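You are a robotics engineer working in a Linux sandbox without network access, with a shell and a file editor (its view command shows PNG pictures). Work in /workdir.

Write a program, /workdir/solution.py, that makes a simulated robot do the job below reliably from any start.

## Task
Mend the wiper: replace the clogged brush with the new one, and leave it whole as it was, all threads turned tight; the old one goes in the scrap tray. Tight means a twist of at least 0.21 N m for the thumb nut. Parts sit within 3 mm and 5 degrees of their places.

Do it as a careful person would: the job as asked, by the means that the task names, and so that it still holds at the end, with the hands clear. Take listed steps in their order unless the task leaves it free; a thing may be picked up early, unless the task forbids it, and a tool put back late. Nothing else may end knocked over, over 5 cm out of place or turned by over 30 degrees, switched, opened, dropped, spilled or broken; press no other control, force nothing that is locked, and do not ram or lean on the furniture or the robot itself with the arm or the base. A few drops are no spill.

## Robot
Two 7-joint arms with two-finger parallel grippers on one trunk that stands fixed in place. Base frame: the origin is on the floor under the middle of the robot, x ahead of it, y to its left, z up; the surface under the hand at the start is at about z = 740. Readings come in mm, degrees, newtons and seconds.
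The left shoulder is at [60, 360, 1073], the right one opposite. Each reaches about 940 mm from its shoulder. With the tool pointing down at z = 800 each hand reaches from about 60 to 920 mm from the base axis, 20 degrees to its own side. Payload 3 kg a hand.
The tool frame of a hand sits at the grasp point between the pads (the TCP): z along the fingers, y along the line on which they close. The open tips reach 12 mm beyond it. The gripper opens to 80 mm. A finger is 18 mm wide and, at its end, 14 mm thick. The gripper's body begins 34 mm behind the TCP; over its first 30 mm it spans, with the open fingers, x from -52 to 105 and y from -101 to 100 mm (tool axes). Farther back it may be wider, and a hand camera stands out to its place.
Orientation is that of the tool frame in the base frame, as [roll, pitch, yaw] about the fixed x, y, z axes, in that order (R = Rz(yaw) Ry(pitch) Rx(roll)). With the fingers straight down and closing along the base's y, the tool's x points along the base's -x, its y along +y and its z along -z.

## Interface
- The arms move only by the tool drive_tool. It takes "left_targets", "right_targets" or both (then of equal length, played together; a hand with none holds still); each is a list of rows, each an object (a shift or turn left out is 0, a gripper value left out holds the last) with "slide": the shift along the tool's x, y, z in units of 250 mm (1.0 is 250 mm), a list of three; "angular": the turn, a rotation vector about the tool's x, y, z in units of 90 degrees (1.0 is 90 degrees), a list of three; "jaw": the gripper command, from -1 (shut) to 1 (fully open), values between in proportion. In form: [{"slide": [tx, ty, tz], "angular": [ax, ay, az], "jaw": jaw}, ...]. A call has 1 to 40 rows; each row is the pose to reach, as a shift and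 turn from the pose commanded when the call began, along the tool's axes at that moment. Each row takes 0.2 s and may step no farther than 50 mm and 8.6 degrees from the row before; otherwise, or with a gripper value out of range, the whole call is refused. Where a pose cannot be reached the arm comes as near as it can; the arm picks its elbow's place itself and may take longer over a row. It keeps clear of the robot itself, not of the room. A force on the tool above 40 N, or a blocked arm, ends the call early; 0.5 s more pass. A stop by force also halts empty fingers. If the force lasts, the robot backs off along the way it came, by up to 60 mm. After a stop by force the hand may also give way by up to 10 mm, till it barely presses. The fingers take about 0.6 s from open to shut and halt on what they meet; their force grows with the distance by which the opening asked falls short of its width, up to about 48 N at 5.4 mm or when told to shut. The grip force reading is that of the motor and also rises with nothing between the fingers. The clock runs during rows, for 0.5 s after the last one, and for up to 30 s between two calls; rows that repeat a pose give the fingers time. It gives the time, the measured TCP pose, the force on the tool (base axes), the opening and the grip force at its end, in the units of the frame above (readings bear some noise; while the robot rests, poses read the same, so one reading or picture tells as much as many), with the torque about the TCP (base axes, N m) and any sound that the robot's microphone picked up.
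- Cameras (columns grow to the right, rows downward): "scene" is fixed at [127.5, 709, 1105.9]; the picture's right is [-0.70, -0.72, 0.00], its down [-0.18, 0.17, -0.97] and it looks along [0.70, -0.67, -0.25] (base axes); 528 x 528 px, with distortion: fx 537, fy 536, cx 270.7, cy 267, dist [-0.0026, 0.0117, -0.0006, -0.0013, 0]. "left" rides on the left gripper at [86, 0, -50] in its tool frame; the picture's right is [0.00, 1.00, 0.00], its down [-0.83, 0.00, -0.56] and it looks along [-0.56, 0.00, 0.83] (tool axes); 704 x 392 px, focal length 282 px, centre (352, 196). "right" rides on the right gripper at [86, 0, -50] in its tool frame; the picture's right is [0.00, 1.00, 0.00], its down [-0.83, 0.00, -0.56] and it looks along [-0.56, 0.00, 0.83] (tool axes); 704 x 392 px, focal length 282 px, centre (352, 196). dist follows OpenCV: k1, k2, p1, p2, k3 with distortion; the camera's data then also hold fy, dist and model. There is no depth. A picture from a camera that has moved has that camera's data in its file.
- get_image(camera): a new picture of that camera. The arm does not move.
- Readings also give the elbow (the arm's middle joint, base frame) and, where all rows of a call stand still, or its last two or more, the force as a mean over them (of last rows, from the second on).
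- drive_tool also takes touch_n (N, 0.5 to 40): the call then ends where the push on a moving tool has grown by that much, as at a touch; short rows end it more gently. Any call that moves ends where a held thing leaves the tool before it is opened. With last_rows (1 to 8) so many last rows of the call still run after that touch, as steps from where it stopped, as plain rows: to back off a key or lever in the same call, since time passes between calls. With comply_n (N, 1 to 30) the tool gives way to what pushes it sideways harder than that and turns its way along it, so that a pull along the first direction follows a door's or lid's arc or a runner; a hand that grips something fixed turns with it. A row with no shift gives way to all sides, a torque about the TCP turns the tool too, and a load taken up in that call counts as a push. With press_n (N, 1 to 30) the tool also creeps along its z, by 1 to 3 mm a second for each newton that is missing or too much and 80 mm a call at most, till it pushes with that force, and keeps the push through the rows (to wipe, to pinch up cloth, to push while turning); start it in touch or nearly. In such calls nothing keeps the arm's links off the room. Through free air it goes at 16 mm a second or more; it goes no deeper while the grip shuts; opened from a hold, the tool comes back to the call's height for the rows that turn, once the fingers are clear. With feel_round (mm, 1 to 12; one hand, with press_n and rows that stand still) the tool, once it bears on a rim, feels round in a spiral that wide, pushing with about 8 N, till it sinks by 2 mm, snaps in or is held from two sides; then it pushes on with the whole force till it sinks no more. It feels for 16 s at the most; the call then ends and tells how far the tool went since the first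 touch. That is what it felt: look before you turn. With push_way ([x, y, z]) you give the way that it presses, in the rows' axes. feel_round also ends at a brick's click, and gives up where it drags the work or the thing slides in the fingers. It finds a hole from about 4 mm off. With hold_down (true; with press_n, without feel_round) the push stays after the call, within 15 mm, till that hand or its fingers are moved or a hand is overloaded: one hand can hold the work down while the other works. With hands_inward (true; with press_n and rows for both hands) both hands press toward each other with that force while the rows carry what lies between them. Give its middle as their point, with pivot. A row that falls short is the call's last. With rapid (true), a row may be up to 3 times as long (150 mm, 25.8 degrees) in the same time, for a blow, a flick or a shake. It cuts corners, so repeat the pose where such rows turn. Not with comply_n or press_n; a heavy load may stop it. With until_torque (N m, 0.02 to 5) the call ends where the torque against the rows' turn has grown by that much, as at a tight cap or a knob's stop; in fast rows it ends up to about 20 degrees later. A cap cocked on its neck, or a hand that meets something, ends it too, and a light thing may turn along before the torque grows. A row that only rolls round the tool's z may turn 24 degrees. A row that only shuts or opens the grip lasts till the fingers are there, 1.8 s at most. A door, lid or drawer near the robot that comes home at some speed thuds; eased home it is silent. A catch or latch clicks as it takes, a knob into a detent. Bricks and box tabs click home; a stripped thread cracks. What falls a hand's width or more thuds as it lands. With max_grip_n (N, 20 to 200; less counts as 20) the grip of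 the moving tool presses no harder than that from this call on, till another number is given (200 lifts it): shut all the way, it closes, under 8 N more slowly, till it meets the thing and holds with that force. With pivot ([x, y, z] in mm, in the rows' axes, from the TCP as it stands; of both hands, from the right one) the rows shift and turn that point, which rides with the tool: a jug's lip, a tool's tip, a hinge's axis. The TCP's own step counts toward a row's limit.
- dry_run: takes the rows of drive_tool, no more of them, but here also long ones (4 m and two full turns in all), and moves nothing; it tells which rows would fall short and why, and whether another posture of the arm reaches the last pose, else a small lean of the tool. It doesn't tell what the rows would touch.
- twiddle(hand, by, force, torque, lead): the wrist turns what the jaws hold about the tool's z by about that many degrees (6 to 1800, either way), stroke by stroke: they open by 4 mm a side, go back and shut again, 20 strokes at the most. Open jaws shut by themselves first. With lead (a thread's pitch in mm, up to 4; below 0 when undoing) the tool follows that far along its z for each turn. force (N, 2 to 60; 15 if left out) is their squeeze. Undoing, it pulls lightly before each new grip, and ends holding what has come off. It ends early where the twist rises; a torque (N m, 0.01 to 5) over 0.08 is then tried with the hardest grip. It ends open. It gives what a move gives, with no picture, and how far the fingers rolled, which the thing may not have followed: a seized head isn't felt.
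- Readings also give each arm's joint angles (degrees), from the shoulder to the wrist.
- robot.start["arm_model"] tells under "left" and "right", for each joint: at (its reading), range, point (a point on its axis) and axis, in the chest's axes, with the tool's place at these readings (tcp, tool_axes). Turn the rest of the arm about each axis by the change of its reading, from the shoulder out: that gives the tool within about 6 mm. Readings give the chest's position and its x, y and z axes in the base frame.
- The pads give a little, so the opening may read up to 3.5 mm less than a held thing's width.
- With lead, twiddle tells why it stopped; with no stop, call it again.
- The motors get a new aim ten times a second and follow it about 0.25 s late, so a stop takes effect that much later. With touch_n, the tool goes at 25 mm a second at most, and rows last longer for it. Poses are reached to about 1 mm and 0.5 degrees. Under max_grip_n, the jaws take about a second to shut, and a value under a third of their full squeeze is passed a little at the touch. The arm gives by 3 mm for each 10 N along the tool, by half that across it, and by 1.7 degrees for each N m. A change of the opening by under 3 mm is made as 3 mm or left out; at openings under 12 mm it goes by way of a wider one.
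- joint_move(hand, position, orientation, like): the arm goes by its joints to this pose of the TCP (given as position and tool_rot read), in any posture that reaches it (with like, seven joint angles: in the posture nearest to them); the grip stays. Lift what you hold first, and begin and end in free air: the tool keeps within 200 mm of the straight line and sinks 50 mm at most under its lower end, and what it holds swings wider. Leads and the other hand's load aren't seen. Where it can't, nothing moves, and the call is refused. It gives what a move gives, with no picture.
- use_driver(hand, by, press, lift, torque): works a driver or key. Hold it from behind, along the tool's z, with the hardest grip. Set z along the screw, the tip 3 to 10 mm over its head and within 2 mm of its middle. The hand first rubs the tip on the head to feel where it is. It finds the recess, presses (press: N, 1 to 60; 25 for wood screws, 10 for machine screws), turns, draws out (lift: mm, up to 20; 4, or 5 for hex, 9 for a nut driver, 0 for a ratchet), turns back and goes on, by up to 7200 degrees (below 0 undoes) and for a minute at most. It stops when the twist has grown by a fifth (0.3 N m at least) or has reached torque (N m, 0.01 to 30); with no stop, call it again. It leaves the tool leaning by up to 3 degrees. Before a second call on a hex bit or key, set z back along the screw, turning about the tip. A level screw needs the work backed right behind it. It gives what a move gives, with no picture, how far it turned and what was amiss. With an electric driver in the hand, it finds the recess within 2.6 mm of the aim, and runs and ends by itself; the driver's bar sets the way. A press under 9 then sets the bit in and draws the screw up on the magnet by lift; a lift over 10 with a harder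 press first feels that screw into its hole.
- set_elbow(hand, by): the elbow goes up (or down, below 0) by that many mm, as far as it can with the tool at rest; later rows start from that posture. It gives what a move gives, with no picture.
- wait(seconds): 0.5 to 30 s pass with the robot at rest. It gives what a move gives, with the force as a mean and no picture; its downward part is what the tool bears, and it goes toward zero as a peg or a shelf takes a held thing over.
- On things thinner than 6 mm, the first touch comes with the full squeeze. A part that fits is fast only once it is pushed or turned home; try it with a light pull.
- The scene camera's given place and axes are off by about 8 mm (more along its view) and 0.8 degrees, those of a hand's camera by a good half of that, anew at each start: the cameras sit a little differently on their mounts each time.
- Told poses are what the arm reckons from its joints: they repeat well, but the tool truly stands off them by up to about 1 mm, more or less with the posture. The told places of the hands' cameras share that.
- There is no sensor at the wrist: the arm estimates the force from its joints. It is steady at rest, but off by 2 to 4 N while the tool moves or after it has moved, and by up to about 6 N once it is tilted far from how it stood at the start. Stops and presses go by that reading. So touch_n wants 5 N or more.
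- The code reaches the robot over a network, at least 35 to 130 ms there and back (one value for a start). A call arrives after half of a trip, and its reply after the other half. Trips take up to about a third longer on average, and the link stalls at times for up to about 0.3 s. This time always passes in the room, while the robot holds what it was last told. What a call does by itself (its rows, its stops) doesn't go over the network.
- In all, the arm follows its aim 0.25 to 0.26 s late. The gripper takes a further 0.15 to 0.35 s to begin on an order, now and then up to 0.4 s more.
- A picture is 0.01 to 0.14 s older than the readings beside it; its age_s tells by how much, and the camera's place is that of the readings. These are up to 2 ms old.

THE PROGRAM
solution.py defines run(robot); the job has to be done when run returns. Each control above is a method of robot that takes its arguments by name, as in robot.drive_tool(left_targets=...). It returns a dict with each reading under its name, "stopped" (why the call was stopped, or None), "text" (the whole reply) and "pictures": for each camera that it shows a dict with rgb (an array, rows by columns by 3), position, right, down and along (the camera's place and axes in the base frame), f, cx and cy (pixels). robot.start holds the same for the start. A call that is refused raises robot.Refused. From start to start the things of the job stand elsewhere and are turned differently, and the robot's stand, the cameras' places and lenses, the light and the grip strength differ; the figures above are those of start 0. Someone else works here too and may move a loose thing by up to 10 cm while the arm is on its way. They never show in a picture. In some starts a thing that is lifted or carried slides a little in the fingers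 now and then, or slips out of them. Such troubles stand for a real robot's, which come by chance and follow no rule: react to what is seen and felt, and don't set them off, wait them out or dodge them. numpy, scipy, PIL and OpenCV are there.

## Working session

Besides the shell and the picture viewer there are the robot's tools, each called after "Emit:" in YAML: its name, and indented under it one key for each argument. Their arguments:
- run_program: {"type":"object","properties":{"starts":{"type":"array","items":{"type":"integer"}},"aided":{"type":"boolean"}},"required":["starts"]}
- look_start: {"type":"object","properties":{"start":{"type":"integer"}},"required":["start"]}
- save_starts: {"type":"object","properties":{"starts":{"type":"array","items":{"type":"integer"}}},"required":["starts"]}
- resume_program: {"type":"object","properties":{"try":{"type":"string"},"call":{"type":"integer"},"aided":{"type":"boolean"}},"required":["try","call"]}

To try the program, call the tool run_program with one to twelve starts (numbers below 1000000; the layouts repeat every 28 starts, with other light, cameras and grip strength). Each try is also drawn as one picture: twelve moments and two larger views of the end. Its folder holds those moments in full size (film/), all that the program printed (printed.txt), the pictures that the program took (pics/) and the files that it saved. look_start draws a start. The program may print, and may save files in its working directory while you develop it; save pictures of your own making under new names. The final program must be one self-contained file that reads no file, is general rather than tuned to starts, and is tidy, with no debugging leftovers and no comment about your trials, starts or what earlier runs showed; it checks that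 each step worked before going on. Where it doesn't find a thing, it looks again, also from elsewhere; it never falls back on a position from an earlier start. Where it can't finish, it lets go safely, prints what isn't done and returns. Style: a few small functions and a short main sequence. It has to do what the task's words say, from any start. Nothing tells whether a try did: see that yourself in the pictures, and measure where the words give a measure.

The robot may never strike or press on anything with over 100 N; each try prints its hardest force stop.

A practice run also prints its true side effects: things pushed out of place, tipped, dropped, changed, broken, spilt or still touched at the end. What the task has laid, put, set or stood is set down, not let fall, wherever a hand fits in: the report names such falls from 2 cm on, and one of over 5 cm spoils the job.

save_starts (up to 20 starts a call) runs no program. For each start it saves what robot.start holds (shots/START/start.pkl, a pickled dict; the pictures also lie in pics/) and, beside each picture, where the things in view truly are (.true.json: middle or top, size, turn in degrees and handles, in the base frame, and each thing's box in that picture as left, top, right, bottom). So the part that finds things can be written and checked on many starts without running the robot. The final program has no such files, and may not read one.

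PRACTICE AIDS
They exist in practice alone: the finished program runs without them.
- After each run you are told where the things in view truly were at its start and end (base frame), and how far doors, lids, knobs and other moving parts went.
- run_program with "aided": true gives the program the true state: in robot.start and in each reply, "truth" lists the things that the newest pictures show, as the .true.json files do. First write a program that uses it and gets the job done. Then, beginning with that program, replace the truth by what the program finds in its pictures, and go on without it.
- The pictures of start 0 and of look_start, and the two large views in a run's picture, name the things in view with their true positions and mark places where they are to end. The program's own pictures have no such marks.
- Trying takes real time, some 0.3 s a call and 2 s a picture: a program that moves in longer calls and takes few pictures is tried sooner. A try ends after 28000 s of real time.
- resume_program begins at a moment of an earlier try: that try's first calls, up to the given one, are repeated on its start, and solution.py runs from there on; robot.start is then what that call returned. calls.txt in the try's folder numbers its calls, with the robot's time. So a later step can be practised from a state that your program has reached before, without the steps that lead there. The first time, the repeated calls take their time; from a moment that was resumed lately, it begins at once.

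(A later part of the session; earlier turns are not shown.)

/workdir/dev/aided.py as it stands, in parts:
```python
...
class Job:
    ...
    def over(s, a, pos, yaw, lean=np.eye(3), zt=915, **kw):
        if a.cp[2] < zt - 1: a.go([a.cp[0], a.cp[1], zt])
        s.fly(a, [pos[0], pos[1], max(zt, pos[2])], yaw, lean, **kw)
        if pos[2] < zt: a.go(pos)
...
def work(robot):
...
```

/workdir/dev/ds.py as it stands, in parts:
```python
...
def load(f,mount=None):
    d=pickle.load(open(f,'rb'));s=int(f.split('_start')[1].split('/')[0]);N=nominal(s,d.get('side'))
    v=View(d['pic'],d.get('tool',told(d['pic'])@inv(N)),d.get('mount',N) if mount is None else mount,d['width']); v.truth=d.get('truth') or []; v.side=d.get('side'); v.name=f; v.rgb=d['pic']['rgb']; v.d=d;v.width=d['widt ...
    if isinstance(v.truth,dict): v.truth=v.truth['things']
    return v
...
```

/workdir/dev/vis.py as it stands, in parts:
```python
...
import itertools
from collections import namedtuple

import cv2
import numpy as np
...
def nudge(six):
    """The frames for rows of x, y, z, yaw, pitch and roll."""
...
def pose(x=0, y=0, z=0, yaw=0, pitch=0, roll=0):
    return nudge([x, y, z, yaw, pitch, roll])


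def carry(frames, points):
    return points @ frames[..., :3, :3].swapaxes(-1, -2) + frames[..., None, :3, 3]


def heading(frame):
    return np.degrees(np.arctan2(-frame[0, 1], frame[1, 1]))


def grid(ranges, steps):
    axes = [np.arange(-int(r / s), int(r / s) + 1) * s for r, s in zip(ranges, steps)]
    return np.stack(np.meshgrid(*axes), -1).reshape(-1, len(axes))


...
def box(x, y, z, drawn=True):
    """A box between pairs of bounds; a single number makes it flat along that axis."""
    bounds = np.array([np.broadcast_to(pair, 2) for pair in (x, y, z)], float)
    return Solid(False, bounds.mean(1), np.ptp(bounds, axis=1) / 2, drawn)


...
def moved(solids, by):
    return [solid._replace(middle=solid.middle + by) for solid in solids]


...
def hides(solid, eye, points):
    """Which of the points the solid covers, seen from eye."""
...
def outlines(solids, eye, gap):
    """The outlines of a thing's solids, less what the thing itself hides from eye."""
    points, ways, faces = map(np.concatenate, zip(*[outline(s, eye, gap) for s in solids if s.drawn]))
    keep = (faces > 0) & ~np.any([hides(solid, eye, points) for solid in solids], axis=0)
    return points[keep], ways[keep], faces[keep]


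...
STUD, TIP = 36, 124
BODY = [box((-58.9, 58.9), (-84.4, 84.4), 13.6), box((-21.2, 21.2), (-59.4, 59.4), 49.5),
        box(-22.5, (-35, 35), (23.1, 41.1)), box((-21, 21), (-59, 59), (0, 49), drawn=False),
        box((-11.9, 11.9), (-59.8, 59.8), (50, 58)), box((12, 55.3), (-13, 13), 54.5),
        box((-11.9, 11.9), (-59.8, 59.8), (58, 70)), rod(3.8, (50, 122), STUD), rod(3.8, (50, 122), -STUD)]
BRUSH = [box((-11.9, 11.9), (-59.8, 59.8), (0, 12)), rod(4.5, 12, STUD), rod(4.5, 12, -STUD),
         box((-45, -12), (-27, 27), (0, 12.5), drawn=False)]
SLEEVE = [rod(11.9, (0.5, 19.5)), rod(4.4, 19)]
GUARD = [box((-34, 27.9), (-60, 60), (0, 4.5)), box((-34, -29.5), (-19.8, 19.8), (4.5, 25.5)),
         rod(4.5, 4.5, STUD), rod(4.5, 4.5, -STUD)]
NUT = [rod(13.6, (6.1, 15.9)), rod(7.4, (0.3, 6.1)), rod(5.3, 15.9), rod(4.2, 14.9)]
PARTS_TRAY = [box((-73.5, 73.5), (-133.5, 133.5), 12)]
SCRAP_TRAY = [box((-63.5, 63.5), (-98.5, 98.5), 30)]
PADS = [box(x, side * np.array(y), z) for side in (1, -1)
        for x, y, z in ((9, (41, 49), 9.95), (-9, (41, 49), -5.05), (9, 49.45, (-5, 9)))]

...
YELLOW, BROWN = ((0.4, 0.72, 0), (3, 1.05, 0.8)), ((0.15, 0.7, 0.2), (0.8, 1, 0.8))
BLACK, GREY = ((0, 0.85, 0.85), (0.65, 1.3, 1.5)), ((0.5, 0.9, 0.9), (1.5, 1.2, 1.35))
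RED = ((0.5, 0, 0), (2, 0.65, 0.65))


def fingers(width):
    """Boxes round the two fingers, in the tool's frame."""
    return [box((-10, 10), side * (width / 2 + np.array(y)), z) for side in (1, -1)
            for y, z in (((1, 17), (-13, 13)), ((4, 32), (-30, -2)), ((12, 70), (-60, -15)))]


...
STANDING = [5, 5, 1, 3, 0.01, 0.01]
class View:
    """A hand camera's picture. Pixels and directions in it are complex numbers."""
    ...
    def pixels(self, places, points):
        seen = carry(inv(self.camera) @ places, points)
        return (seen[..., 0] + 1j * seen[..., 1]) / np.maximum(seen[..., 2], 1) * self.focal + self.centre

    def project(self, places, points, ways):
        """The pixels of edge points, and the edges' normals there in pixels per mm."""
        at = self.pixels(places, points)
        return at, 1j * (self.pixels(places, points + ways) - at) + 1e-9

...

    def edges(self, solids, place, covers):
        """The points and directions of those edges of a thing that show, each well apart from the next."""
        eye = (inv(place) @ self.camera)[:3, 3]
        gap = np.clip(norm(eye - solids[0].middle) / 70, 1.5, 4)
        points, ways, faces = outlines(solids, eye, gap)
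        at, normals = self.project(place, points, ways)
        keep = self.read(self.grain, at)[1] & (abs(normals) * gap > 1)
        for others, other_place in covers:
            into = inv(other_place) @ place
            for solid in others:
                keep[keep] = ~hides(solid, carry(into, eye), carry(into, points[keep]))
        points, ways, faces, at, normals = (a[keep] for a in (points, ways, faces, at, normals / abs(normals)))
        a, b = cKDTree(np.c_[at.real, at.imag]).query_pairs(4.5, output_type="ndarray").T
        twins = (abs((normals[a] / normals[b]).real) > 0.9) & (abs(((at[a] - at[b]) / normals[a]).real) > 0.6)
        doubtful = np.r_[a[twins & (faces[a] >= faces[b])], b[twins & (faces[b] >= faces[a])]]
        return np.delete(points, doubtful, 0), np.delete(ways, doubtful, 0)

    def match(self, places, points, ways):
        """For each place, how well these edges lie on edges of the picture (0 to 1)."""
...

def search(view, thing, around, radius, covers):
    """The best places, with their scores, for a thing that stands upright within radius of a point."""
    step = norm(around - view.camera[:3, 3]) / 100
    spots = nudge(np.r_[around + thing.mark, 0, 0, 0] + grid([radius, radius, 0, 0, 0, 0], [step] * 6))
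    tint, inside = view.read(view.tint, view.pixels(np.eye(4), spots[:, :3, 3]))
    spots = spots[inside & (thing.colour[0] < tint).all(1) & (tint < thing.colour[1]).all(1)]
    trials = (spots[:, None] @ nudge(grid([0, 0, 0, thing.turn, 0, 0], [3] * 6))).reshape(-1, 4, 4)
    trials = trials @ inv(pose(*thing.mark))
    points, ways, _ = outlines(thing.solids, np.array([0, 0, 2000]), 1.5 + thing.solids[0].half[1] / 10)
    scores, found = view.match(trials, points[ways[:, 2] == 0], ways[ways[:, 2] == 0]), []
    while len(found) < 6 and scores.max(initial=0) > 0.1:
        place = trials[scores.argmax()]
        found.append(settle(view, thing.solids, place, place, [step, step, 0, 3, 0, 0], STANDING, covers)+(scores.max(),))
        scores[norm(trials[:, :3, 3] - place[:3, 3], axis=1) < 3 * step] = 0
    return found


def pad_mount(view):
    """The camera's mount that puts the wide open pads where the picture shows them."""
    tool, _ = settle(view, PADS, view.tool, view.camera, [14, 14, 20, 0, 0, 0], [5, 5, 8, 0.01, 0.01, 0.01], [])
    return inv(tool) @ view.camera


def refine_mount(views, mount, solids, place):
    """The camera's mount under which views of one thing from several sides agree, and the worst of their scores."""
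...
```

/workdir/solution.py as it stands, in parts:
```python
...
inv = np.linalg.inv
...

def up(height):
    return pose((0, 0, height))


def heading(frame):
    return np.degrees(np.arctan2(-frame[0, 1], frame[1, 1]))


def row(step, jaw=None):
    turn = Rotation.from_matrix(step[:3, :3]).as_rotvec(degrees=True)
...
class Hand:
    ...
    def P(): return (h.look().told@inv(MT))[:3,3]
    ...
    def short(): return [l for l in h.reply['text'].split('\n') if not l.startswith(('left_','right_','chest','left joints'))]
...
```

```bash
cd /workdir/dev; export OMP_NUM_THREADS=1 OPENBLAS_NUM_THREADS=1
python - <<'E'
s=open('vis.py').read()
s=s.replace('''from collections import namedtuple
''','''from collections import namedtuple
from dataclasses import dataclass
''')
s=s.replace('''def carry(frames''','''def up(height):
    return pose(z=height)


def apart(one, other):
    return norm(one[..., :3, 3] - other[..., :3, 3], axis=-1)


def carry(frames''')
a=s.index('    def edges(');b=s.index('        points, ways, faces, at, normals = (a[keep]')
s=s[:a]+'''    def shows(self, place, points, covers):
        """Which points lie in the picture with none of the covers (solids and their place) in front."""
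        free = self.read(self.grain, self.pixels(place, points))[1]
        for solids, cover in covers:
            eye = (inv(cover) @ self.camera)[:3, 3]
            for solid in solids:
                free[free] = ~hides(solid, eye, carry(inv(cover) @ place, points[free]))
        return free

    def edges(self, solids, place, covers):
        """The points and directions of those edges of a thing that show, each well apart from the next."""
        eye = (inv(place) @ self.camera)[:3, 3]
        gap = np.clip(norm(eye - solids[0].middle) / 70, 1.5, 4)
        points, ways, faces = outlines(solids, eye, gap)
        at, normals = self.project(place, points, ways)
        keep = self.shows(place, points, covers) & (abs(normals) * gap > 1)
'''+s[b:]
a=s.index('def search(');b=s.index('def pad_mount')
s=s[:a]+'''def search(view, thing, around, radius, covers):
    """The likeliest places, with their scores, of a thing that stands level within radius of a point."""
    step = norm(around - view.camera[:3, 3]) / 100
    spots = around + thing.mark + grid([radius, radius, 0], [step] * 3)
    tint = view.read(view.tint, view.pixels(np.eye(4), spots))[0]
    spots = spots[(thing.colour[0] < tint).all(1) & (tint < thing.colour[1]).all(1)]
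    spots = spots[view.shows(np.eye(4), spots, covers)]
    if not len(spots):
        return []
    turns = nudge(grid([0, 0, 0, thing.turn, 0, 0], [3] * 6)) @ inv(pose(*thing.mark))
    trials = (nudge(np.c_[spots, 0 * spots])[:, None] @ turns).reshape(-1, 4, 4)
    points, ways, _ = outlines(thing.solids, np.array([0, 0, 2000]), 1.5 + thing.solids[0].half[1] / 10)
    scores, found = view.match(trials, points[ways[:, 2] == 0], ways[ways[:, 2] == 0]), []
    while len(found) < 5 and scores.max() > 0.2:
        start = trials[scores.argmax()]
        place, score = settle(view, thing.solids, start, start, [step, step, 0, 3, 0, 0], STANDING, covers)
        found.append((place, min(score, scores.max() + 0.1)))
        scores[apart(trials, start) < 3 * step] = 0
    return found


'''+s[b:]
s=s.replace('''BLACK, GREY = ((0, 0.85, 0.85), (0.65, 1.3, 1.5)), ((0.5, 0.9, 0.9), (1.5, 1.2, 1.35))
RED = ((0.5, 0, 0), (2, 0.65, 0.65))
''','''BLACK, GREY = ((0, 0.85, 0.85), (0.65, 1.3, 1.5)), ((0.25, 0.8, 0.75), (2.5, 1.25, 1.45))
RED = ((0.5, 0, 0), (2, 0.65, 0.65))
''')
open('vis.py','w').write(s)
E
cat > arm.py <<'E'


# ---------------------------------------------------------------- moving

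TABLE, TRAVEL = 740, 915
DOWN = pose(pitch=180)


class Mishap(Exception):
    """A step did not work."""


def row(step, jaw=None):
    turn = Rotation.from_matrix(step[:3, :3]).as_rotvec(degrees=True)
    result = {"slide": (step[:3, 3] / 250).tolist(), "angular": (turn / 90).tolist()}
    return result if jaw is None else {**result, "jaw": jaw / 40 - 1}


def told_camera(picture):
    frame = pose(*picture["position"])
    frame[:3, :3] = Rotation.from_matrix(np.transpose([picture[n] for n in ("right", "down", "along")])).as_matrix()
    return frame


def vantage(point, distance, yaw):
    """The tool frame from which the camera looks down on a point."""
    return pose(*point, yaw) @ pose(86 - 0.5 * distance, 0, 0.87 * distance - 50) @ DOWN


class Hand:
    """One arm with its gripper and camera; load is the part that it holds, and grip that part's place in the tool."""

    def __init__(self, robot, side):
        self.robot, self.side, self.sign = robot, side, 1 if side == "left" else -1
        self.load = self.grip = None
        self.read(robot.start)
        self.mount = inv(self.tool) @ told_camera(robot.start["pictures"][side])
        self.told_mounts = [self.mount]

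    def read(self, reply):
        roll, pitch, yaw = reply[self.side + "_tool_rot"]
        self.tool = pose(*reply[self.side + "_position"], yaw, pitch, roll)
        self.width, stopped = reply[self.side + "_grip_width"], reply["stopped"] or ""
        if self.load:
            self.load.place = self.tool @ self.grip
            if self.width < self.load.width / 2 or "left the tool" in stopped:
                name, self.load = self.load.name, None
                raise Mishap(f"the {name} slipped out of the fingers")
        return stopped

    def call(self, control, **arguments):
        try:
            return self.read(getattr(self.robot, control)(**arguments))
        except self.robot.Refused as refusal:
            raise Mishap(f"the {self.side} arm refused a move ({refusal})")

    def drive(self, rows, **options):
        """Plays rows and tells whether a touch that was asked for ended them; any other stop is a mishap."""
        stopped = self.call("drive_tool", **{self.side + "_targets": rows}, **options)
        if stopped and not options:
            raise Mishap(f"the {self.side} arm was stopped ({stopped})")
        return bool(stopped)

    def wind(self, frame):
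        """The frame's heading, within the range that the wrist turns through."""
        return (heading(frame) + 180 + 60 * self.sign) % 360 - 180 - 60 * self.sign

    def go(self, target, jaw=None, step=45, **options):
        """Moves in a straight line; tells whether a touch ended the move."""
        start, first, last = self.tool, self.wind(self.tool), self.wind(target)
        leans = [(pose(yaw=-yaw) @ frame)[:3, :3] for yaw, frame in ((first, start), (last, target))]
        lean = Rotation.from_matrix(leans[1] @ leans[0].T).as_rotvec()
        count = int(max(apart(start, target) / step, (abs(last - first) + np.degrees(norm(lean))) / 8)) + 1
        path = []
        for share in np.linspace(0, 1, count + 1):
            path.append(pose(*(start + share * (target - start))[:3, 3], first + share * (last - first)))
            path[-1][:3, :3] = path[-1][:3, :3] @ Rotation.from_rotvec(share * lean).as_matrix() @ leans[0]
        return any(self.drive([row(inv(path[begin]) @ frame, jaw) for frame in path[begin + 1:begin + 21]], **options)
                   for begin in range(0, count, 20))

    def ease(self, target, force=10):
        """Moves slowly; tells whether something was in the way."""
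        return self.go(target, step=10, touch_n=force)

    def fly(self, target, jaw=None):
        """Moves to target by way of a height that clears all that stands on the bench."""
        if self.tool[2, 3] < TRAVEL - 10:
            self.go(up(TRAVEL - self.tool[2, 3]) @ self.tool)
        if target[2, 3] < TRAVEL - 10:
            self.go(up(TRAVEL - target[2, 3]) @ target, jaw)
        self.go(target, jaw)

    def park(self):
        rest = pose(520, 440 * self.sign, 1000) @ DOWN
        if apart(self.tool, rest) > 20:
            self.fly(rest)

    def set_jaw(self, width):
        self.load = None
        self.drive([row(np.eye(4), width)] * 2)

    def stretch(self, frame):
        """How far the arm has to reach for a tool frame; beyond 719 it falls short."""
        wrist = carry(frame, np.array([[0, 0, -207]]))[0] - [60, 360 * self.sign, 1073]
        along = wrist @ frame[:3, 2]
        return np.hypot(norm(wrist - along * frame[:3, 2]) - 88, along)

    def look(self):
        """A picture taken at rest. The camera's told place also gives the steadiest reading of the tool."""
        self.call("wait", seconds=0.5)
        picture = self.robot.get_image(camera=self.side)["pictures"][self.side]
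        self.told_mounts.append(inv(self.tool) @ told_camera(picture))
        self.tool = told_camera(picture) @ inv(np.mean(self.told_mounts, axis=0))
        return View(picture, self.tool, self.mount, self.width)

    def look_from(self, frame, jaw=80):
        """A picture from a tool frame, or from as near to it as the arm reaches."""
        for _ in range(100):
            if self.stretch(frame) > 700:
                frame = pose(*([60, 360 * self.sign] - frame[:2, 3]) / 200) @ frame
        self.fly(frame, None if self.load else jaw)
        return self.look()
E
cat > job.py <<'E'


# ---------------------------------------------------------------- the job

FLOOR = 4
NUT_REST, THREAD = 114.1, 1.25
STROKE, STROKE_RISE = 110, 0.38


@dataclass(eq=False)
class Thing:
    """Something to be found: mark is a point on it that has its colour, turn how far it may be turned either way."""
    name: str
    solids: list
    colour: tuple
    mark: tuple
    turn: float
    place: np.ndarray = None


@dataclass(eq=False)
class Part(Thing):
    """A part of the wiper. While it is on the studs, height tells how far above the wiper's foot."""
    grasp: np.ndarray = None
    width: float = 0
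    seat: float = 0
    stud: float = 0
    spot: tuple = (0, 0)
    height: float = None


def brush(name, colour):
    grasp = pose(-29.5, 0, 15.3, pitch=-20) @ pose(yaw=180) @ DOWN
    return Part(name, BRUSH, colour, (-28, 0, 11), 180, grasp=grasp, width=49.5, seat=70)


def sleeve(stud, spot):
    return Part("spacer sleeve", SLEEVE, BLACK, (8, 0, 20), 0, None, up(15) @ DOWN, 23.2, 82.1, stud, spot)


def guard(spot):
    grasp = pose(-31.5, 0, 21, roll=-12) @ pose(yaw=90) @ DOWN
    return Part("finger guard", GUARD, YELLOW, (10, 0, 4.5), 180, None, grasp, 4.5, 102.2, 0, spot)


def nut(stud, spot):
    return Part("thumb nut", NUT, YELLOW, (9.5, 0, 16), 0, None, up(14.5) @ DOWN, 27, 106.8, stud, spot)


class Job:
    def __init__(self, robot):
        self.hands = [Hand(robot, "left"), Hand(robot, "right")]
        self.hand = self.hands[0]
        self.old, self.new, self.guard = brush("clogged brush", BROWN), brush("new brush", BLACK), guard((5, 62))
        self.sleeves = [sleeve(STUD, (45, -45)), sleeve(-STUD, (15, -80))]
        self.nuts = [nut(STUD, (-15, -45)), nut(-STUD, (-45, -80))]
        self.parts = [self.old, *self.sleeves, self.guard, *self.nuts]
        for part in self.parts:
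            part.height = part.seat
        self.parts.append(self.new)
        self.wiper = Thing("wiper", self.stack(), GREY, (-45, 60, 14), 30)
        self.tray = Thing("parts tray", PARTS_TRAY, GREY, (0, 0, FLOOR), 30)
        self.scrap = Thing("scrap tray", SCRAP_TRAY, RED, (0, 0, FLOOR), 90)

    # ---- finding things

    def stack(self, without=None):
        """The solids of the wiper with the parts that are on it."""
        return BODY + [solid for part in self.parts if part.height and part is not without
                       for solid in moved(part.solids, (0, part.stud, part.height))]

    def on_stud(self, part, height):
        return self.wiper.place @ pose(0, part.stud, height)

    def covers(self, view, thing):
        held = [(self.hand.load.solids, view.tool @ self.hand.grip)] if self.hand.load else []
        return view.fingers + held + ([] if thing is self.wiper else [(self.stack(thing), self.wiper.place)])

    def survey(self):
        """Finds the wiper, the trays and the new brush, from above both halves of the bench."""
        found = {thing: [] for thing in (self.wiper, self.tray, self.scrap, self.new)}
        for yaw in (0, 25, -25):
            for hand in self.hands:
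                middle = np.array([750, 190 * hand.sign, TABLE])
                view = hand.look_from(vantage(middle, 450, yaw * hand.sign))
                view.camera = view.tool @ pad_mount(view)
                for thing, places in found.items():
                    places += search(view, thing, middle + [0, 0, FLOOR * (thing is self.new)], 330, view.fingers)
            missing = [thing.name for thing, places in found.items() if not self.adopt(thing, places, 0.5)]
            if not missing:
                return
        raise Mishap("not found: " + ", ".join(missing))

    def adopt(self, thing, found, least):
        """Takes the best of the places found for a thing that no other part stands in, if it is good enough."""
        taken = [part.place for part in self.parts if part is not thing and part.place is not None and not part.height]
        found = [(place, score) for place, score in found if all(apart(place, other) > 15 for other in taken)]
        place, score = max(found, key=lambda pair: pair[1], default=(None, 0))
        if score > least:
            thing.place = place
        return score > least

    def calibrate(self, hand):
        """Measures how a camera sits on its hand, from the pads and from the wiper seen from several sides."""
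        looks = pose(-70, 0, 220), pose(z=170, yaw=60), pose(z=170, yaw=-60), pose(-60, 0, 170, pitch=-30), up(170)
        self.use(hand)
        for _ in range(3):
            views = [hand.look_from(self.wiper.place @ look @ DOWN) for look in looks]
            hand.mount = np.median([pad_mount(view) for view in views], axis=0)
            views[0].camera = views[0].tool @ hand.mount
            self.track(self.wiper, views[0])
            hand.mount, score = refine_mount(views, hand.mount, self.stack(), self.wiper.place)
            if score > 0.45:
                return
        raise Mishap(f"the {hand.side} camera's pictures of the wiper do not agree")

    def sight(self, thing, view, levels=()):
        """Measures the place of a free-standing thing anew; tells whether the view shows it."""
        self.wiper.solids, covers = self.stack(), self.covers(view, thing)
        found = [settle(view, thing.solids, thing.place, thing.place, [5, 5, 0, 3, 0, 0], STANDING, covers)]
        if self.adopt(thing, found, 0.55 if thing is self.wiper else 0.65):
            return True
        for level in levels or [thing.place[2, 3]]:
            found += search(view, thing, np.r_[thing.place[:2, 3], level], 130, covers)
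        return self.adopt(thing, found, 0.42)

    def track(self, thing, view):
        """Tells whether a thing is where it was. If it is not, it is found, from elsewhere if need be."""
        before = thing.place
        if self.sight(thing, view):
            return apart(before, thing.place) < 8 and abs(heading(inv(before) @ thing.place)) < 6
        for yaw in (0, 50, -50):
            if self.sight(thing, self.hand.look_from(vantage(before[:3, 3], 330, yaw))):
                return False
        raise Mishap(f"the {thing.name} is not to be seen")

    def gauge(self, part, view, about, spread=4):
        """Measures how high a part stands on its stud; tells whether it is there."""
        start = self.on_stud(part, about)
        place, score = settle(view, part.solids, start, start, [0, 0, spread, 0, 0, 0], [0.3, 0.3, 5, 0.3, 0.5, 0.5],
                              self.covers(view, part))
        if score > 0.4:
            part.place, part.height = place, (inv(self.wiper.place) @ place)[2, 3]
        return score > 0.4

    def recover(self, part):
        """Finds a part that got away: on its stud, or else on the bench, the wiper's foot or the wiper's top."""
        part.height, foot = None, self.wiper.place[2, 3]
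        below = np.r_[part.place[:2, 3], foot]
        part.place = pose(*below + [0, 0, FLOOR], heading(part.place))
        self.track(self.wiper, self.hand.look_from(self.wiper.place @ pose(-40, part.stud, 190) @ DOWN))
        if self.gauge(part, self.hand.look(), (part.seat + TIP) / 2, (TIP - part.seat) / 2 + 1):
            return
        for distance, yaw in ((270, 0), (270, 60), (270, -60), (450, 0), (270, 180)):
            view = self.hand.look_from(vantage(below, distance, yaw))
            if self.sight(part, view, [foot + FLOOR / 2, foot + 14, foot + part.seat]):
                return
        raise Mishap(f"the {part.name} is not to be seen")

    def check_grip(self, view):
        """Measures how the held part sits in the fingers."""
        hand = self.hand
        place, score = settle(view, hand.load.solids, view.tool @ hand.grip, view.tool, [12, 0, 12, 0, 10, 0],
                              [5, 0.3, 5, 0.5, 5, 0.5], view.fingers)
        if score < 0.35:
            raise Mishap(f"the {hand.load.name} does not sit well in the fingers")
        hand.grip, hand.load.place = inv(view.tool) @ place, place

    # ---- handling parts

    def use(self, hand):
        self.hand = hand
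        self.hands[hand is self.hands[0]].park()

    def use_for(self, part, *places):
        """Chooses the hand that reaches the part best at all these places."""
        self.use(min(self.hands, key=lambda hand: max(hand.stretch(place @ part.grasp) for place in places)))

    def approach(self, part):
        """Brings the open hand above a part and measures where the part is."""
        for _ in range(4):
            if part.height:
                view = self.hand.look_from(self.on_stud(part, TIP + 15) @ part.grasp, part.width + 16)
                if self.track(self.wiper, view):
                    if not self.gauge(part, view, part.height):
                        raise Mishap(f"the {part.name} is not on its stud")
                    return
            else:
                view = self.hand.look_from(up(70) @ part.place @ part.grasp @ pose(-15), part.width + 16)
                if self.track(part, view):
                    return
        raise Mishap(f"the {part.name} is not where it seemed to be")

    def take(self, part):
        """Grips a part and lifts it clear."""
        hand = self.hand
        self.approach(part)
        if part.height and part in self.nuts:
            self.unscrew(part)
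        grasp = (self.on_stud(part, part.height) if part.height else part.place) @ part.grasp
        hand.go(up(0 if apart(hand.tool, grasp) < 10 else 25) @ grasp)
        if hand.ease(grasp):
            if apart(hand.tool, grasp) > 5:
                raise Mishap(f"something is in the way of the fingers at the {part.name}")
            hand.go(up(1.5) @ hand.tool)
        hand.set_jaw(0)
        if abs(hand.width - part.width) > 2.5:
            raise Mishap(f"the fingers missed the {part.name}")
        rise, grasp = TIP + 8 - part.height if part.height else 20, hand.tool
        hand.load, hand.grip, part.height = part, inv(part.grasp), None
        if hand.ease(up(rise) @ grasp, 14):
            hand.ease(grasp)
            hand.set_jaw(part.width + 16)
            raise Mishap(f"the {part.name} does not come off")

    def spot(self, part):
        """The tray that a part is laid in, and its place in that tray's frame."""
        if part is self.old:
            return self.scrap, pose(15, 0, FLOOR)
        return self.tray, pose(*part.spot, FLOOR)

    def lay(self, part):
        """Sets the held part down in its tray."""
        hand, (tray, spot) = self.hand, self.spot(part)
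        for _ in range(3):
            view = hand.look_from(up(130) @ tray.place @ spot @ part.grasp)
            self.check_grip(view)
            if self.track(tray, view):
                break
        goal = up(self.wiper.place[2, 3] - tray.place[2, 3]) @ tray.place @ spot
        hand.go(up(30) @ goal @ inv(hand.grip))
        self.check_grip(hand.look())
        hand.ease(up(-0.7) @ goal @ inv(hand.grip), 8)
        if apart(part.place, goal) > 16:
            raise Mishap(f"something lies under the {part.name}")
        hand.set_jaw(part.width + 16)
        hand.go(up(70) @ hand.tool)
        self.track(part, hand.look())
        if (abs(inv(tray.place) @ part.place)[:2, 3] > tray.solids[0].half[:2] - 10).any():
            raise Mishap(f"the {part.name} is not in the {tray.name}")

    def hover(self, part):
        """Holds the part just above the studs, in line with them as nearly as the arm can."""
        hand, aside = self.hand, pose(x=0 if part.stud else -40)
        for _ in range(3):
            view = hand.look_from(self.on_stud(part, TIP + 22) @ part.grasp @ aside)
            self.check_grip(view)
            if self.track(self.wiper, view):
                break
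        for _ in range(5):
            hand.go(self.on_stud(part, TIP + 4) @ inv(hand.grip), step=20)
            view = hand.look()
            self.check_grip(view)
            if part.stud:
                self.sight(self.wiper, view)
            if norm((inv(self.on_stud(part, TIP)) @ part.place)[:2, 3]) < 0.35:
                return

    def put_on(self, part):
        """Slides the held part down the studs, trying a little to each side where it catches."""
        hand, rest = self.hand, NUT_REST if part in self.nuts else part.seat
        self.hover(part)
        for x, y in ((0, 0), (0.8, 0), (-0.8, 0), (0, 0.8), (0, -0.8), (1, 1), (-1, -1), (1, -1), (-1, 1)):
            hand.ease(up(rest - 1 - (inv(self.wiper.place) @ part.place)[2, 3]) @ hand.tool, 12)
            self.check_grip(hand.look())
            height = (inv(self.wiper.place) @ part.place)[2, 3]
            if height < rest + 2:
                break
            hand.go(self.on_stud(part, height + 2) @ pose(x, y) @ inv(hand.grip))
        else:
            raise Mishap(f"the {part.name} does not go down the stud")
        hand.set_jaw(part.width + 16)
        part.height = rest
        self.approach(part)
        if part.height > rest + 1.5:
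            raise Mishap(f"the {part.name} is not down on its seat")
        if part in self.nuts:
            self.screw(part)

    # ---- turning nuts

    def centre(self, nut, yaw):
        """Puts the open fingers round a nut. The yaws used keep them clear of the guard's tab."""
        self.hand.go(self.on_stud(nut, nut.height) @ pose(yaw=yaw + 30 * np.sign(nut.stud)) @ nut.grasp, step=15)

    def check_nut(self, nut):
        view = self.hand.look()
        if not (self.track(self.wiper, view) and self.gauge(nut, view, nut.height)):
            self.approach(nut)

    def spin(self, nut, strokes):
        """Turns a nut by strokes of the wrist; below 0 undoes it."""
        rolls = np.sign(strokes) * np.linspace(0, STROKE, 6)
        rows = [row(pose(yaw=roll), 0) for roll in rolls] + [row(pose(yaw=r), nut.width + 10) for r in rolls[::-1]]
        self.centre(nut, rolls[-1] / 2)
        self.check_nut(nut)
        self.centre(nut, rolls[-1] / 2)
        self.hand.drive(rows * abs(strokes))
        self.check_nut(nut)

    def unscrew(self, nut):
        """Undoes a nut till it rises no more."""
        for _ in range(14):
            before = nut.height
            self.spin(nut, -3)
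            if before > NUT_REST - 0.8 and nut.height - before < 0.6:
                return

    def screw(self, nut):
        """Runs a nut down and tightens it, till it twice withstands a twist well above what counts as tight."""
        for _ in range(14):
            strokes = min(3, int((nut.height - nut.seat - 0.2) / STROKE_RISE))
            if strokes > 0:
                self.spin(nut, strokes)
        firm = 0
        for torque in [0.4] * 6 + [0.33] * 4 + [0.28] * 4:
            self.centre(nut, 45)
            stopped = self.hand.call("twiddle", hand=self.hand.side, by=60, force=60, torque=torque, lead=THREAD)
            self.check_nut(nut)
            firm = firm + 1 if "torque asked for" in stopped and nut.height < nut.seat + 0.7 else 0
            if firm == 2:
                return
        raise Mishap("the thumb nut does not get tight")

    # ---- the steps

    def bring(self, part, finish):
        """Takes a part and lays it down or puts it on; after a mishap it finds the part and starts over."""
        for attempt in range(5):
            try:
                if attempt:
                    self.let_go()
                    self.recover(part)
                tray, spot = self.spot(part)
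                goal = tray.place @ spot if finish == self.lay else self.on_stud(part, part.seat)
                self.use_for(part, goal, self.on_stud(part, part.height) if part.height else part.place)
                self.take(part)
                return finish(part)
            except Mishap as mishap:
                print(f"Trouble: {mishap}.")
        raise Mishap("it failed five times")

    def let_go(self):
        """Empties the hand, setting down what it holds."""
        if self.hand.load:
            self.lay(self.hand.load)
        if self.hand.width < 75:
            self.hand.set_jaw(self.hand.width + 10)


def run(robot):
    job = Job(robot)
    steps = [(f"take off the {part.name}", job.bring, part, job.lay)
             for part in (*job.nuts, job.guard, *job.sleeves, job.old)]
    steps += [(f"put on the {part.name}", job.bring, part, job.put_on)
              for part in (job.new, *job.sleeves, job.guard, *job.nuts)]
    steps = [("find the things", job.survey)] + [("check a camera", job.calibrate, h) for h in job.hands[::-1]] + steps
    try:
        while steps:
            steps[0][1](*steps[0][2:])
            steps.pop(0)
        print("The wiper is mended.")
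    except Mishap as mishap:
        print(f"Stopped: {mishap}. Not done: " + "; ".join(step[0] for step in steps) + ".")
    try:
        job.let_go()
        job.hand.park()
    except Mishap as mishap:
        print(f"The hand could not be taken clear: {mishap}.")
E
cat > dbg.py <<'E'


# ======== development logging ========
import builtins, pickle, time, sys, traceback
np.set_printoptions(suppress=True, precision=2, linewidth=200)
_LOG = open("log.txt", "w", buffering=1)
_S = dict(n=0, t=0, tag='', truth=None, cpu=0)
def log(*a): builtins.print('%4.0f' % _S['t'], *a, file=_LOG)
def print(*a): log('PRINT', *a); builtins.print('%.0f' % _S['t'], *[str(x)[:160] for x in a])
def six(P): return np.r_[P[:3, 3], Rotation.from_matrix(P[:3, :3]).as_euler('ZYX', degrees=True)]
def _stack(): return '>'.join(f.name for f in traceback.extract_stack()[:-2] if f.name in vars(Job) and f.name != 'bring')
_read = Hand.read
def read(self, reply):
    _S['t'] = reply['time_s']; self.reply = reply
    extra = [l[:110] for l in reply['text'].split('\n') if not l.startswith(('left_', 'right_', 'chest', 'time_s', 'left joints', 'right joints', 'stops so far'))] if _S['t'] else []
    if extra: log('   >>', extra, 'F', reply[self.side + '_force'], 'at', reply[self.side + '_position'], 'w', reply[self.side + '_grip_width'])
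    return _read(self, reply)
Hand.read = read
_go = Hand.go
def go(self, target, *a, **k):
    r = _go(self, target, *a, **k); e = six(inv(target) @ self.tool)
    if not r and (norm(e[:3]) > 2.5 or norm(e[3:]) > 1.2 or k.get('touch_n')): log('   go', _stack(), target[:3, 3], 'off', e, 'F', self.reply[self.side + '_force'], 'str %.0f' % self.stretch(target))
    return r
Hand.go = go
_View = View.__init__
def vinit(self, picture, tool, mount, width):
    _View(self, picture, tool, mount, width); _S['n'] += 1; self.n = _S['n']
    tag = _stack().replace('>', '-')
    pickle.dump(dict(pic=picture, tool=tool, mount=mount, width=width, truth=_S['truth'], side=_S['job'].hand.side), open('p%03d_%s.pkl' % (self.n, tag), 'wb'))
View.__init__ = vinit
_settle = settle
def settle(*a):
    r = _settle(*a); _S['sc'] = r[1]; return r
def _true(name, P):
    T = _S['truth']
    if not T: return ''
    T = T['things'] if isinstance(T, dict) else T
    n = {'wiper': 'wiper block', 'new brush': 'brush'}.get(name, name)
    c = [pose(*t['centre'], t['yaw'] + 90) @ pose(*{'wiper block': (0, 0, -62), 'brush': (15.5, 0, -6), 'clogged brush': (15.5, 0, -6), 'finger guard': (3, 0, -13), 'thumb nut': (0, 0, -8), 'spacer sleeve': (0, 0, -10), 'parts tray': (0, 0, -6), 'scrap tray': (0, 0, -15)}[n]) for t in T if t['name'] == n]
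    return 'err %s' % (P - min(c, key=lambda Q: apart(P, Q)))[:3, 3].round(1) if c else ''
_adopt = Job.adopt
def adopt(self, thing, found, least):
    r = _adopt(self, thing, found, least)
    log('#%d' % _S['n'], _stack(), thing.name, 'OK' if r else 'no', np.array(sorted([f[1] for f in found])[::-1][:3]), *((six(thing.place)[:4], _true(thing.name, thing.place)) if r else ()))
    return r
Job.adopt = adopt
_gauge = Job.gauge
def gauge(self, part, view, *a):
    r = _gauge(self, part, view, *a)
    log('#%d' % _S['n'], '  gauge', part.name, '%.2f' % _S['sc'], r and '%.2f' % part.height, 'tcp', (inv(self.on_stud(part, 0)) @ view.tool)[:3, 3])
    return r
Job.gauge = gauge
_grip = Job.check_grip
def check_grip(self, view):
    try: _grip(self, view)
    finally:
        p = self.hand.load
        log('#%d' % _S['n'], _stack(), 'grip', p.name, '%.2f' % _S['sc'], six(self.hand.grip @ p.grasp), 'rel', six(inv(self.on_stud(p, 0)) @ p.place) if 'put_on' in _stack() else '', 'F', self.hand.reply[self.hand.side + '_force'])
Job.check_grip = check_grip
_bring = Job.bring
def bring(self, part, finish):
    log('=====', finish.__name__, part.name, part.stud); return _bring(self, part, finish)
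Job.bring = bring
_cal = Job.calibrate
def calibrate(self, hand):
    _cal(self, hand); log('mount', hand.side, six(inv(np.mean(hand.told_mounts, 0)) @ hand.mount))
Job.calibrate = calibrate
_init = Job.__init__
def init(self, robot):
    _init(self, robot); _S['job'] = self
Job.__init__ = init
class _Robot:
    def __init__(self, robot): self._r = robot
    def __getattr__(self, name): return getattr(self._r, name)
    def get_image(self, **k):
        r = self._r.get_image(**k); _S['truth'] = r.get('truth'); return r
_run = run
def run(robot):
    try: _run(_Robot(robot))
    except Exception: log(traceback.format_exc()); raise
    log('END cpu %.0f' % time.process_time())
E
cat > mk.sh <<'E'
#!/bin/bash
cd /workdir/dev
if [ "$1" = final ]; then cat vis.py arm.py job.py > ../solution.py; else cat vis.py arm.py job.py dbg.py > ../solution.py; fi
python -m py_compile ../solution.py && wc -l ../solution.py
E
chmod +x mk.sh; ./mk.sh; python -m pyflakes ../solution.py 2>&1 | head
```

```text
880 ../solution.py
python3.13: No module named pyflakes
```

```bash
cd /workdir/dev; export OMP_NUM_THREADS=1 OPENBLAS_NUM_THREADS=1
python - <<'E'
s=open('vis.py').read()
s=s.replace('''SCRAP_TRAY = [box((-63.5, 63.5), (-98.5, 98.5), 30)]
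''','''SCRAP_TRAY = [box((-63.5, 63.5), (-98.5, 98.5), 30)]
SPARES_TRAY = [box((-63.5, 63.5), (-98.5, 98.5), 14)]
''')
s=s.replace("RED = ((0.5, 0, 0), (2, 0.65, 0.65))","RED, BLUE = ((0.5, 0, 0), (2, 0.65, 0.65)), ((0, 1.1, 1.5), (0.9, 4, 7))")
open('vis.py','w').write(s)
s=open('job.py').read()
a=s.index('@dataclass(eq=False)\nclass Part');b=s.index('    # ---- finding things')
s=s[:a]+'''@dataclass(eq=False)
class Part(Thing):
    """A part of the wiper. Its seat, and its height while it is on the studs, count from the wiper's foot."""
    grasp: np.ndarray = None
    width: float = 0
    seat: float = 0
    stud: float = 0
    tray: Thing = None
    spot: tuple = (0, 0)
    height: float = None

    def laid(self):
        return self.tray.place @ pose(*self.spot, FLOOR)


def brush(name, colour, tray):
    grasp = pose(-29.5, 0, 15.3, pitch=-20) @ pose(yaw=180) @ DOWN
    return Part(name, BRUSH, colour, (-28, 0, 11), 180, None, grasp, 49.5, 70, 0, tray, (15, 0))


def sleeve(stud, tray, spot):
    return Part("spacer sleeve", SLEEVE, BLACK, (8, 0, 20), 0, None, up(15) @ DOWN, 23.2, 82.1, stud, tray, spot)


def guard(tray, spot):
    grasp = pose(-31.5, 0, 21, roll=-12) @ pose(yaw=90) @ DOWN
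    return Part("finger guard", GUARD, YELLOW, (10, 0, 4.5), 180, None, grasp, 4.5, 102.2, 0, tray, spot)


def nut(stud, tray, spot):
    return Part("thumb nut", NUT, YELLOW, (9.5, 0, 16), 0, None, up(14.5) @ DOWN, 27, 106.8, stud, tray, spot)


class Job:
    def __init__(self, robot):
        self.hands = [Hand(robot, "left"), Hand(robot, "right")]
        self.hand = self.hands[0]
        self.trays = tray, scrap, spares = (Thing("parts tray", PARTS_TRAY, GREY, (0, 0, FLOOR), 30),
                                            Thing("scrap tray", SCRAP_TRAY, RED, (0, 0, FLOOR), 90),
                                            Thing("spares tray", SPARES_TRAY, BLUE, (-45, 70, FLOOR), 180))
        self.old, self.new = brush("clogged brush", BROWN, scrap), brush("new brush", BLACK, spares)
        self.sleeves = [sleeve(STUD, tray, (45, -45)), sleeve(-STUD, tray, (15, -80))]
        self.guard = guard(tray, (5, 62))
        self.nuts = [nut(STUD, tray, (-15, -45)), nut(-STUD, tray, (-45, -80))]
        self.parts = [self.new, self.old, *self.sleeves, self.guard, *self.nuts]
        for part in self.parts[1:]:
            part.height = part.seat
        self.wiper = Thing("wiper", self.stack(), GREY, (-45, 60, 14), 30)

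'''+s[b:]
s=s.replace('(-45, 70, FLOOR), 180))','(-45, 70, FLOOR), 90))')
s=s.replace("(self.wiper, self.tray, self.scrap, self.new)","(self.wiper, self.new, *self.trays)")
s=s.replace('''        """Takes the best of the places found for a thing that no other part stands in, if it is good enough."""
        taken = [part.place for part in self.parts if part is not thing and part.place is not None and not part.height]
        found = [(place, score) for place, score in found if all(apart(place, other) > 15 for other in taken)]
''','''        """Takes the best of the places found for a thing, other than its twin's, if that one is good enough."""
        twins = [part.place for part in self.parts if part.name == thing.name and part is not thing and not part.height]
        found = [(place, score) for place, score in found if all(apart(place, twin) > 15 for twin in twins)]
''')
a=s.index('    def spot(self, part):');b=s.index('        for _ in range(3):\n            view = hand.look_from(up(130)')
s=s[:a]+'''    def lay(self, part):
        """Sets the held part down in its tray."""
        hand, tray = self.hand, part.tray
'''+s[b:]
s=s.replace("up(130) @ tray.place @ spot @ part.grasp","up(130) @ part.laid() @ part.grasp").replace("tray.place[2, 3]) @ tray.place @ spot","tray.place[2, 3]) @ part.laid()")
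s=s.replace('''    def put_on(self, part):
        """Slides the held part down the studs, trying a little to each side where it catches."""
        hand, rest = self.hand, NUT_REST if part in self.nuts else part.seat
''','''    def put_on(self, part, rest):
        """Slides the held part down the studs to the height rest, trying a little to each side where it catches."""
        hand = self.hand
''')
s=s.replace('''        part.height = rest
        self.approach(part)
        if part.height > rest + 1.5:
            raise Mishap(f"the {part.name} is not down on its seat")
        if part in self.nuts:
            self.screw(part)
''','''        part.height = rest
''')
s=s.replace('''        self.centre(nut, rolls[-1] / 2)
        self.check_nut(nut)
        self.centre(nut, rolls[-1] / 2)
''','''        self.centre(nut, rolls[-1] / 2)
''')
a=s.index('    # ---- the steps');b=s.index('    def let_go')
s=s[:a]+'''    # ---- the steps

    def remove(self, part):
        self.take(part, part.laid())
        self.lay(part)

    def install(self, part):
        rest = NUT_REST if part in self.nuts else part.seat
        if not part.height or part.height > rest + 1.5:
            self.take(part, self.on_stud(part, rest))
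            self.put_on(part, rest)
        self.approach(part)
        if part.height > rest + 1.5:
            raise Mishap(f"the {part.name} is not down on its seat")
        if part in self.nuts:
            self.screw(part)

    def persist(self, step, part):
        """Does a step; after a mishap it finds the part and starts the step over."""
        for attempt in range(5):
            try:
                if attempt:
                    self.let_go()
                    self.recover(part)
                return step(part)
            except Mishap as mishap:
                print(f"Trouble: {mishap}.")
        raise Mishap("it failed five times")

'''+s[b:]
a=s.index('    def use_for');b=s.index('    def approach')
s=s[:a]+s[b:]
s=s.replace('''    def take(self, part):
        """Grips a part and lifts it clear."""
        hand = self.hand
''','''    def take(self, part, goal):
        """Grips a part and lifts it clear, with the hand that best reaches both it and the goal."""
        places = goal, self.on_stud(part, part.height) if part.height else part.place
        hand = min(self.hands, key=lambda hand: max(hand.stretch(place @ part.grasp) for place in places))
        self.use(hand)
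''')
s=s.replace("job.bring, part, job.lay)","job.persist, job.remove, part)").replace("job.bring, part, job.put_on)","job.persist, job.install, part)")
open('job.py','w').write(s)
s=open('dbg.py').read()
s=s.replace("f.name != 'bring'","f.name not in ('persist','remove','install')")
s=s.replace('''_bring = Job.bring
def bring(self, part, finish):
    log('=====', finish.__name__, part.name, part.stud); return _bring(self, part, finish)
Job.bring = bring''','''_bring = Job.persist
def bring(self, step, part):
    log('=====', step.__name__, part.name, part.stud); return _bring(self, step, part)
Job.persist = bring''')
s=s.replace("'scrap tray': (0, 0, -15)}","'scrap tray': (0, 0, -15), 'spares tray': (0, 0, -7)}")
open('dbg.py','w').write(s)
E
./mk.sh
cat > t13.py <<'E'
import sys,types,pickle,os
os.chdir('/tmp')
src=''.join(open('/workdir/dev/'+f).read() for f in('vis.py','arm.py','job.py','dbg.py'))
g={};exec(compile(src,'sol','exec'),g)
class R:
    Refused=ValueError
    def __init__(s,n): s.start=pickle.load(open('/workdir/shots/%d/start.pkl'%n,'rb'));s.start.setdefault('stopped',None)
    def drive_tool(s,**k): return s.start
    def wait(s,**k): return s.start
    def get_image(s,**k): return s.start
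for n in map(int,sys.argv[1:]):
    j=g['Job'](R(n));j.survey()
print(open('/tmp/log.txt').read())
E
time python t13.py 1 12 | grep -v " go "; rm -f /tmp/p0*.pkl
```

```text
882 ../solution.py
   0 #2 survey wiper OK [0.63 0.57 0.4 ] [743.66  52.26 742.95  -0.11] 
   0 #2 survey new brush OK [0.67 0.37 0.35] [847.02 360.98 743.96 -10.91] 
   0 #2 survey parts tray OK [0.75 0.69 0.57] [649.66 322.28 739.29  -0.46] 
   0 #2 survey scrap tray OK [0.87 0.81 0.68] [ 795.08 -246.29  740.32   -0.06] 
   0 #2 survey spares tray OK [0.79 0.71 0.59] [830.01 362.92 742.16 -14.07] 
   0 #4 survey wiper OK [0.62 0.57 0.29] [739.94  -0.72 739.53   0.16] 
   0 #4 survey new brush OK [0.64 0.46 0.43] [859.04 302.87 743.65  28.95] 
   0 #4 survey parts tray OK [0.82 0.65 0.65] [647.38 268.77 736.98  -0.38] 
   0 #4 survey scrap tray OK [0.81 0.69 0.68] [ 795.02 -299.42  742.3    -0.14] 
   0 #4 survey spares tray OK [0.85 0.69 0.66] [844.76 296.59 740.43  26.12] 

real	0m21.357s
user	0m20.820s
sys	0m0.423s
```

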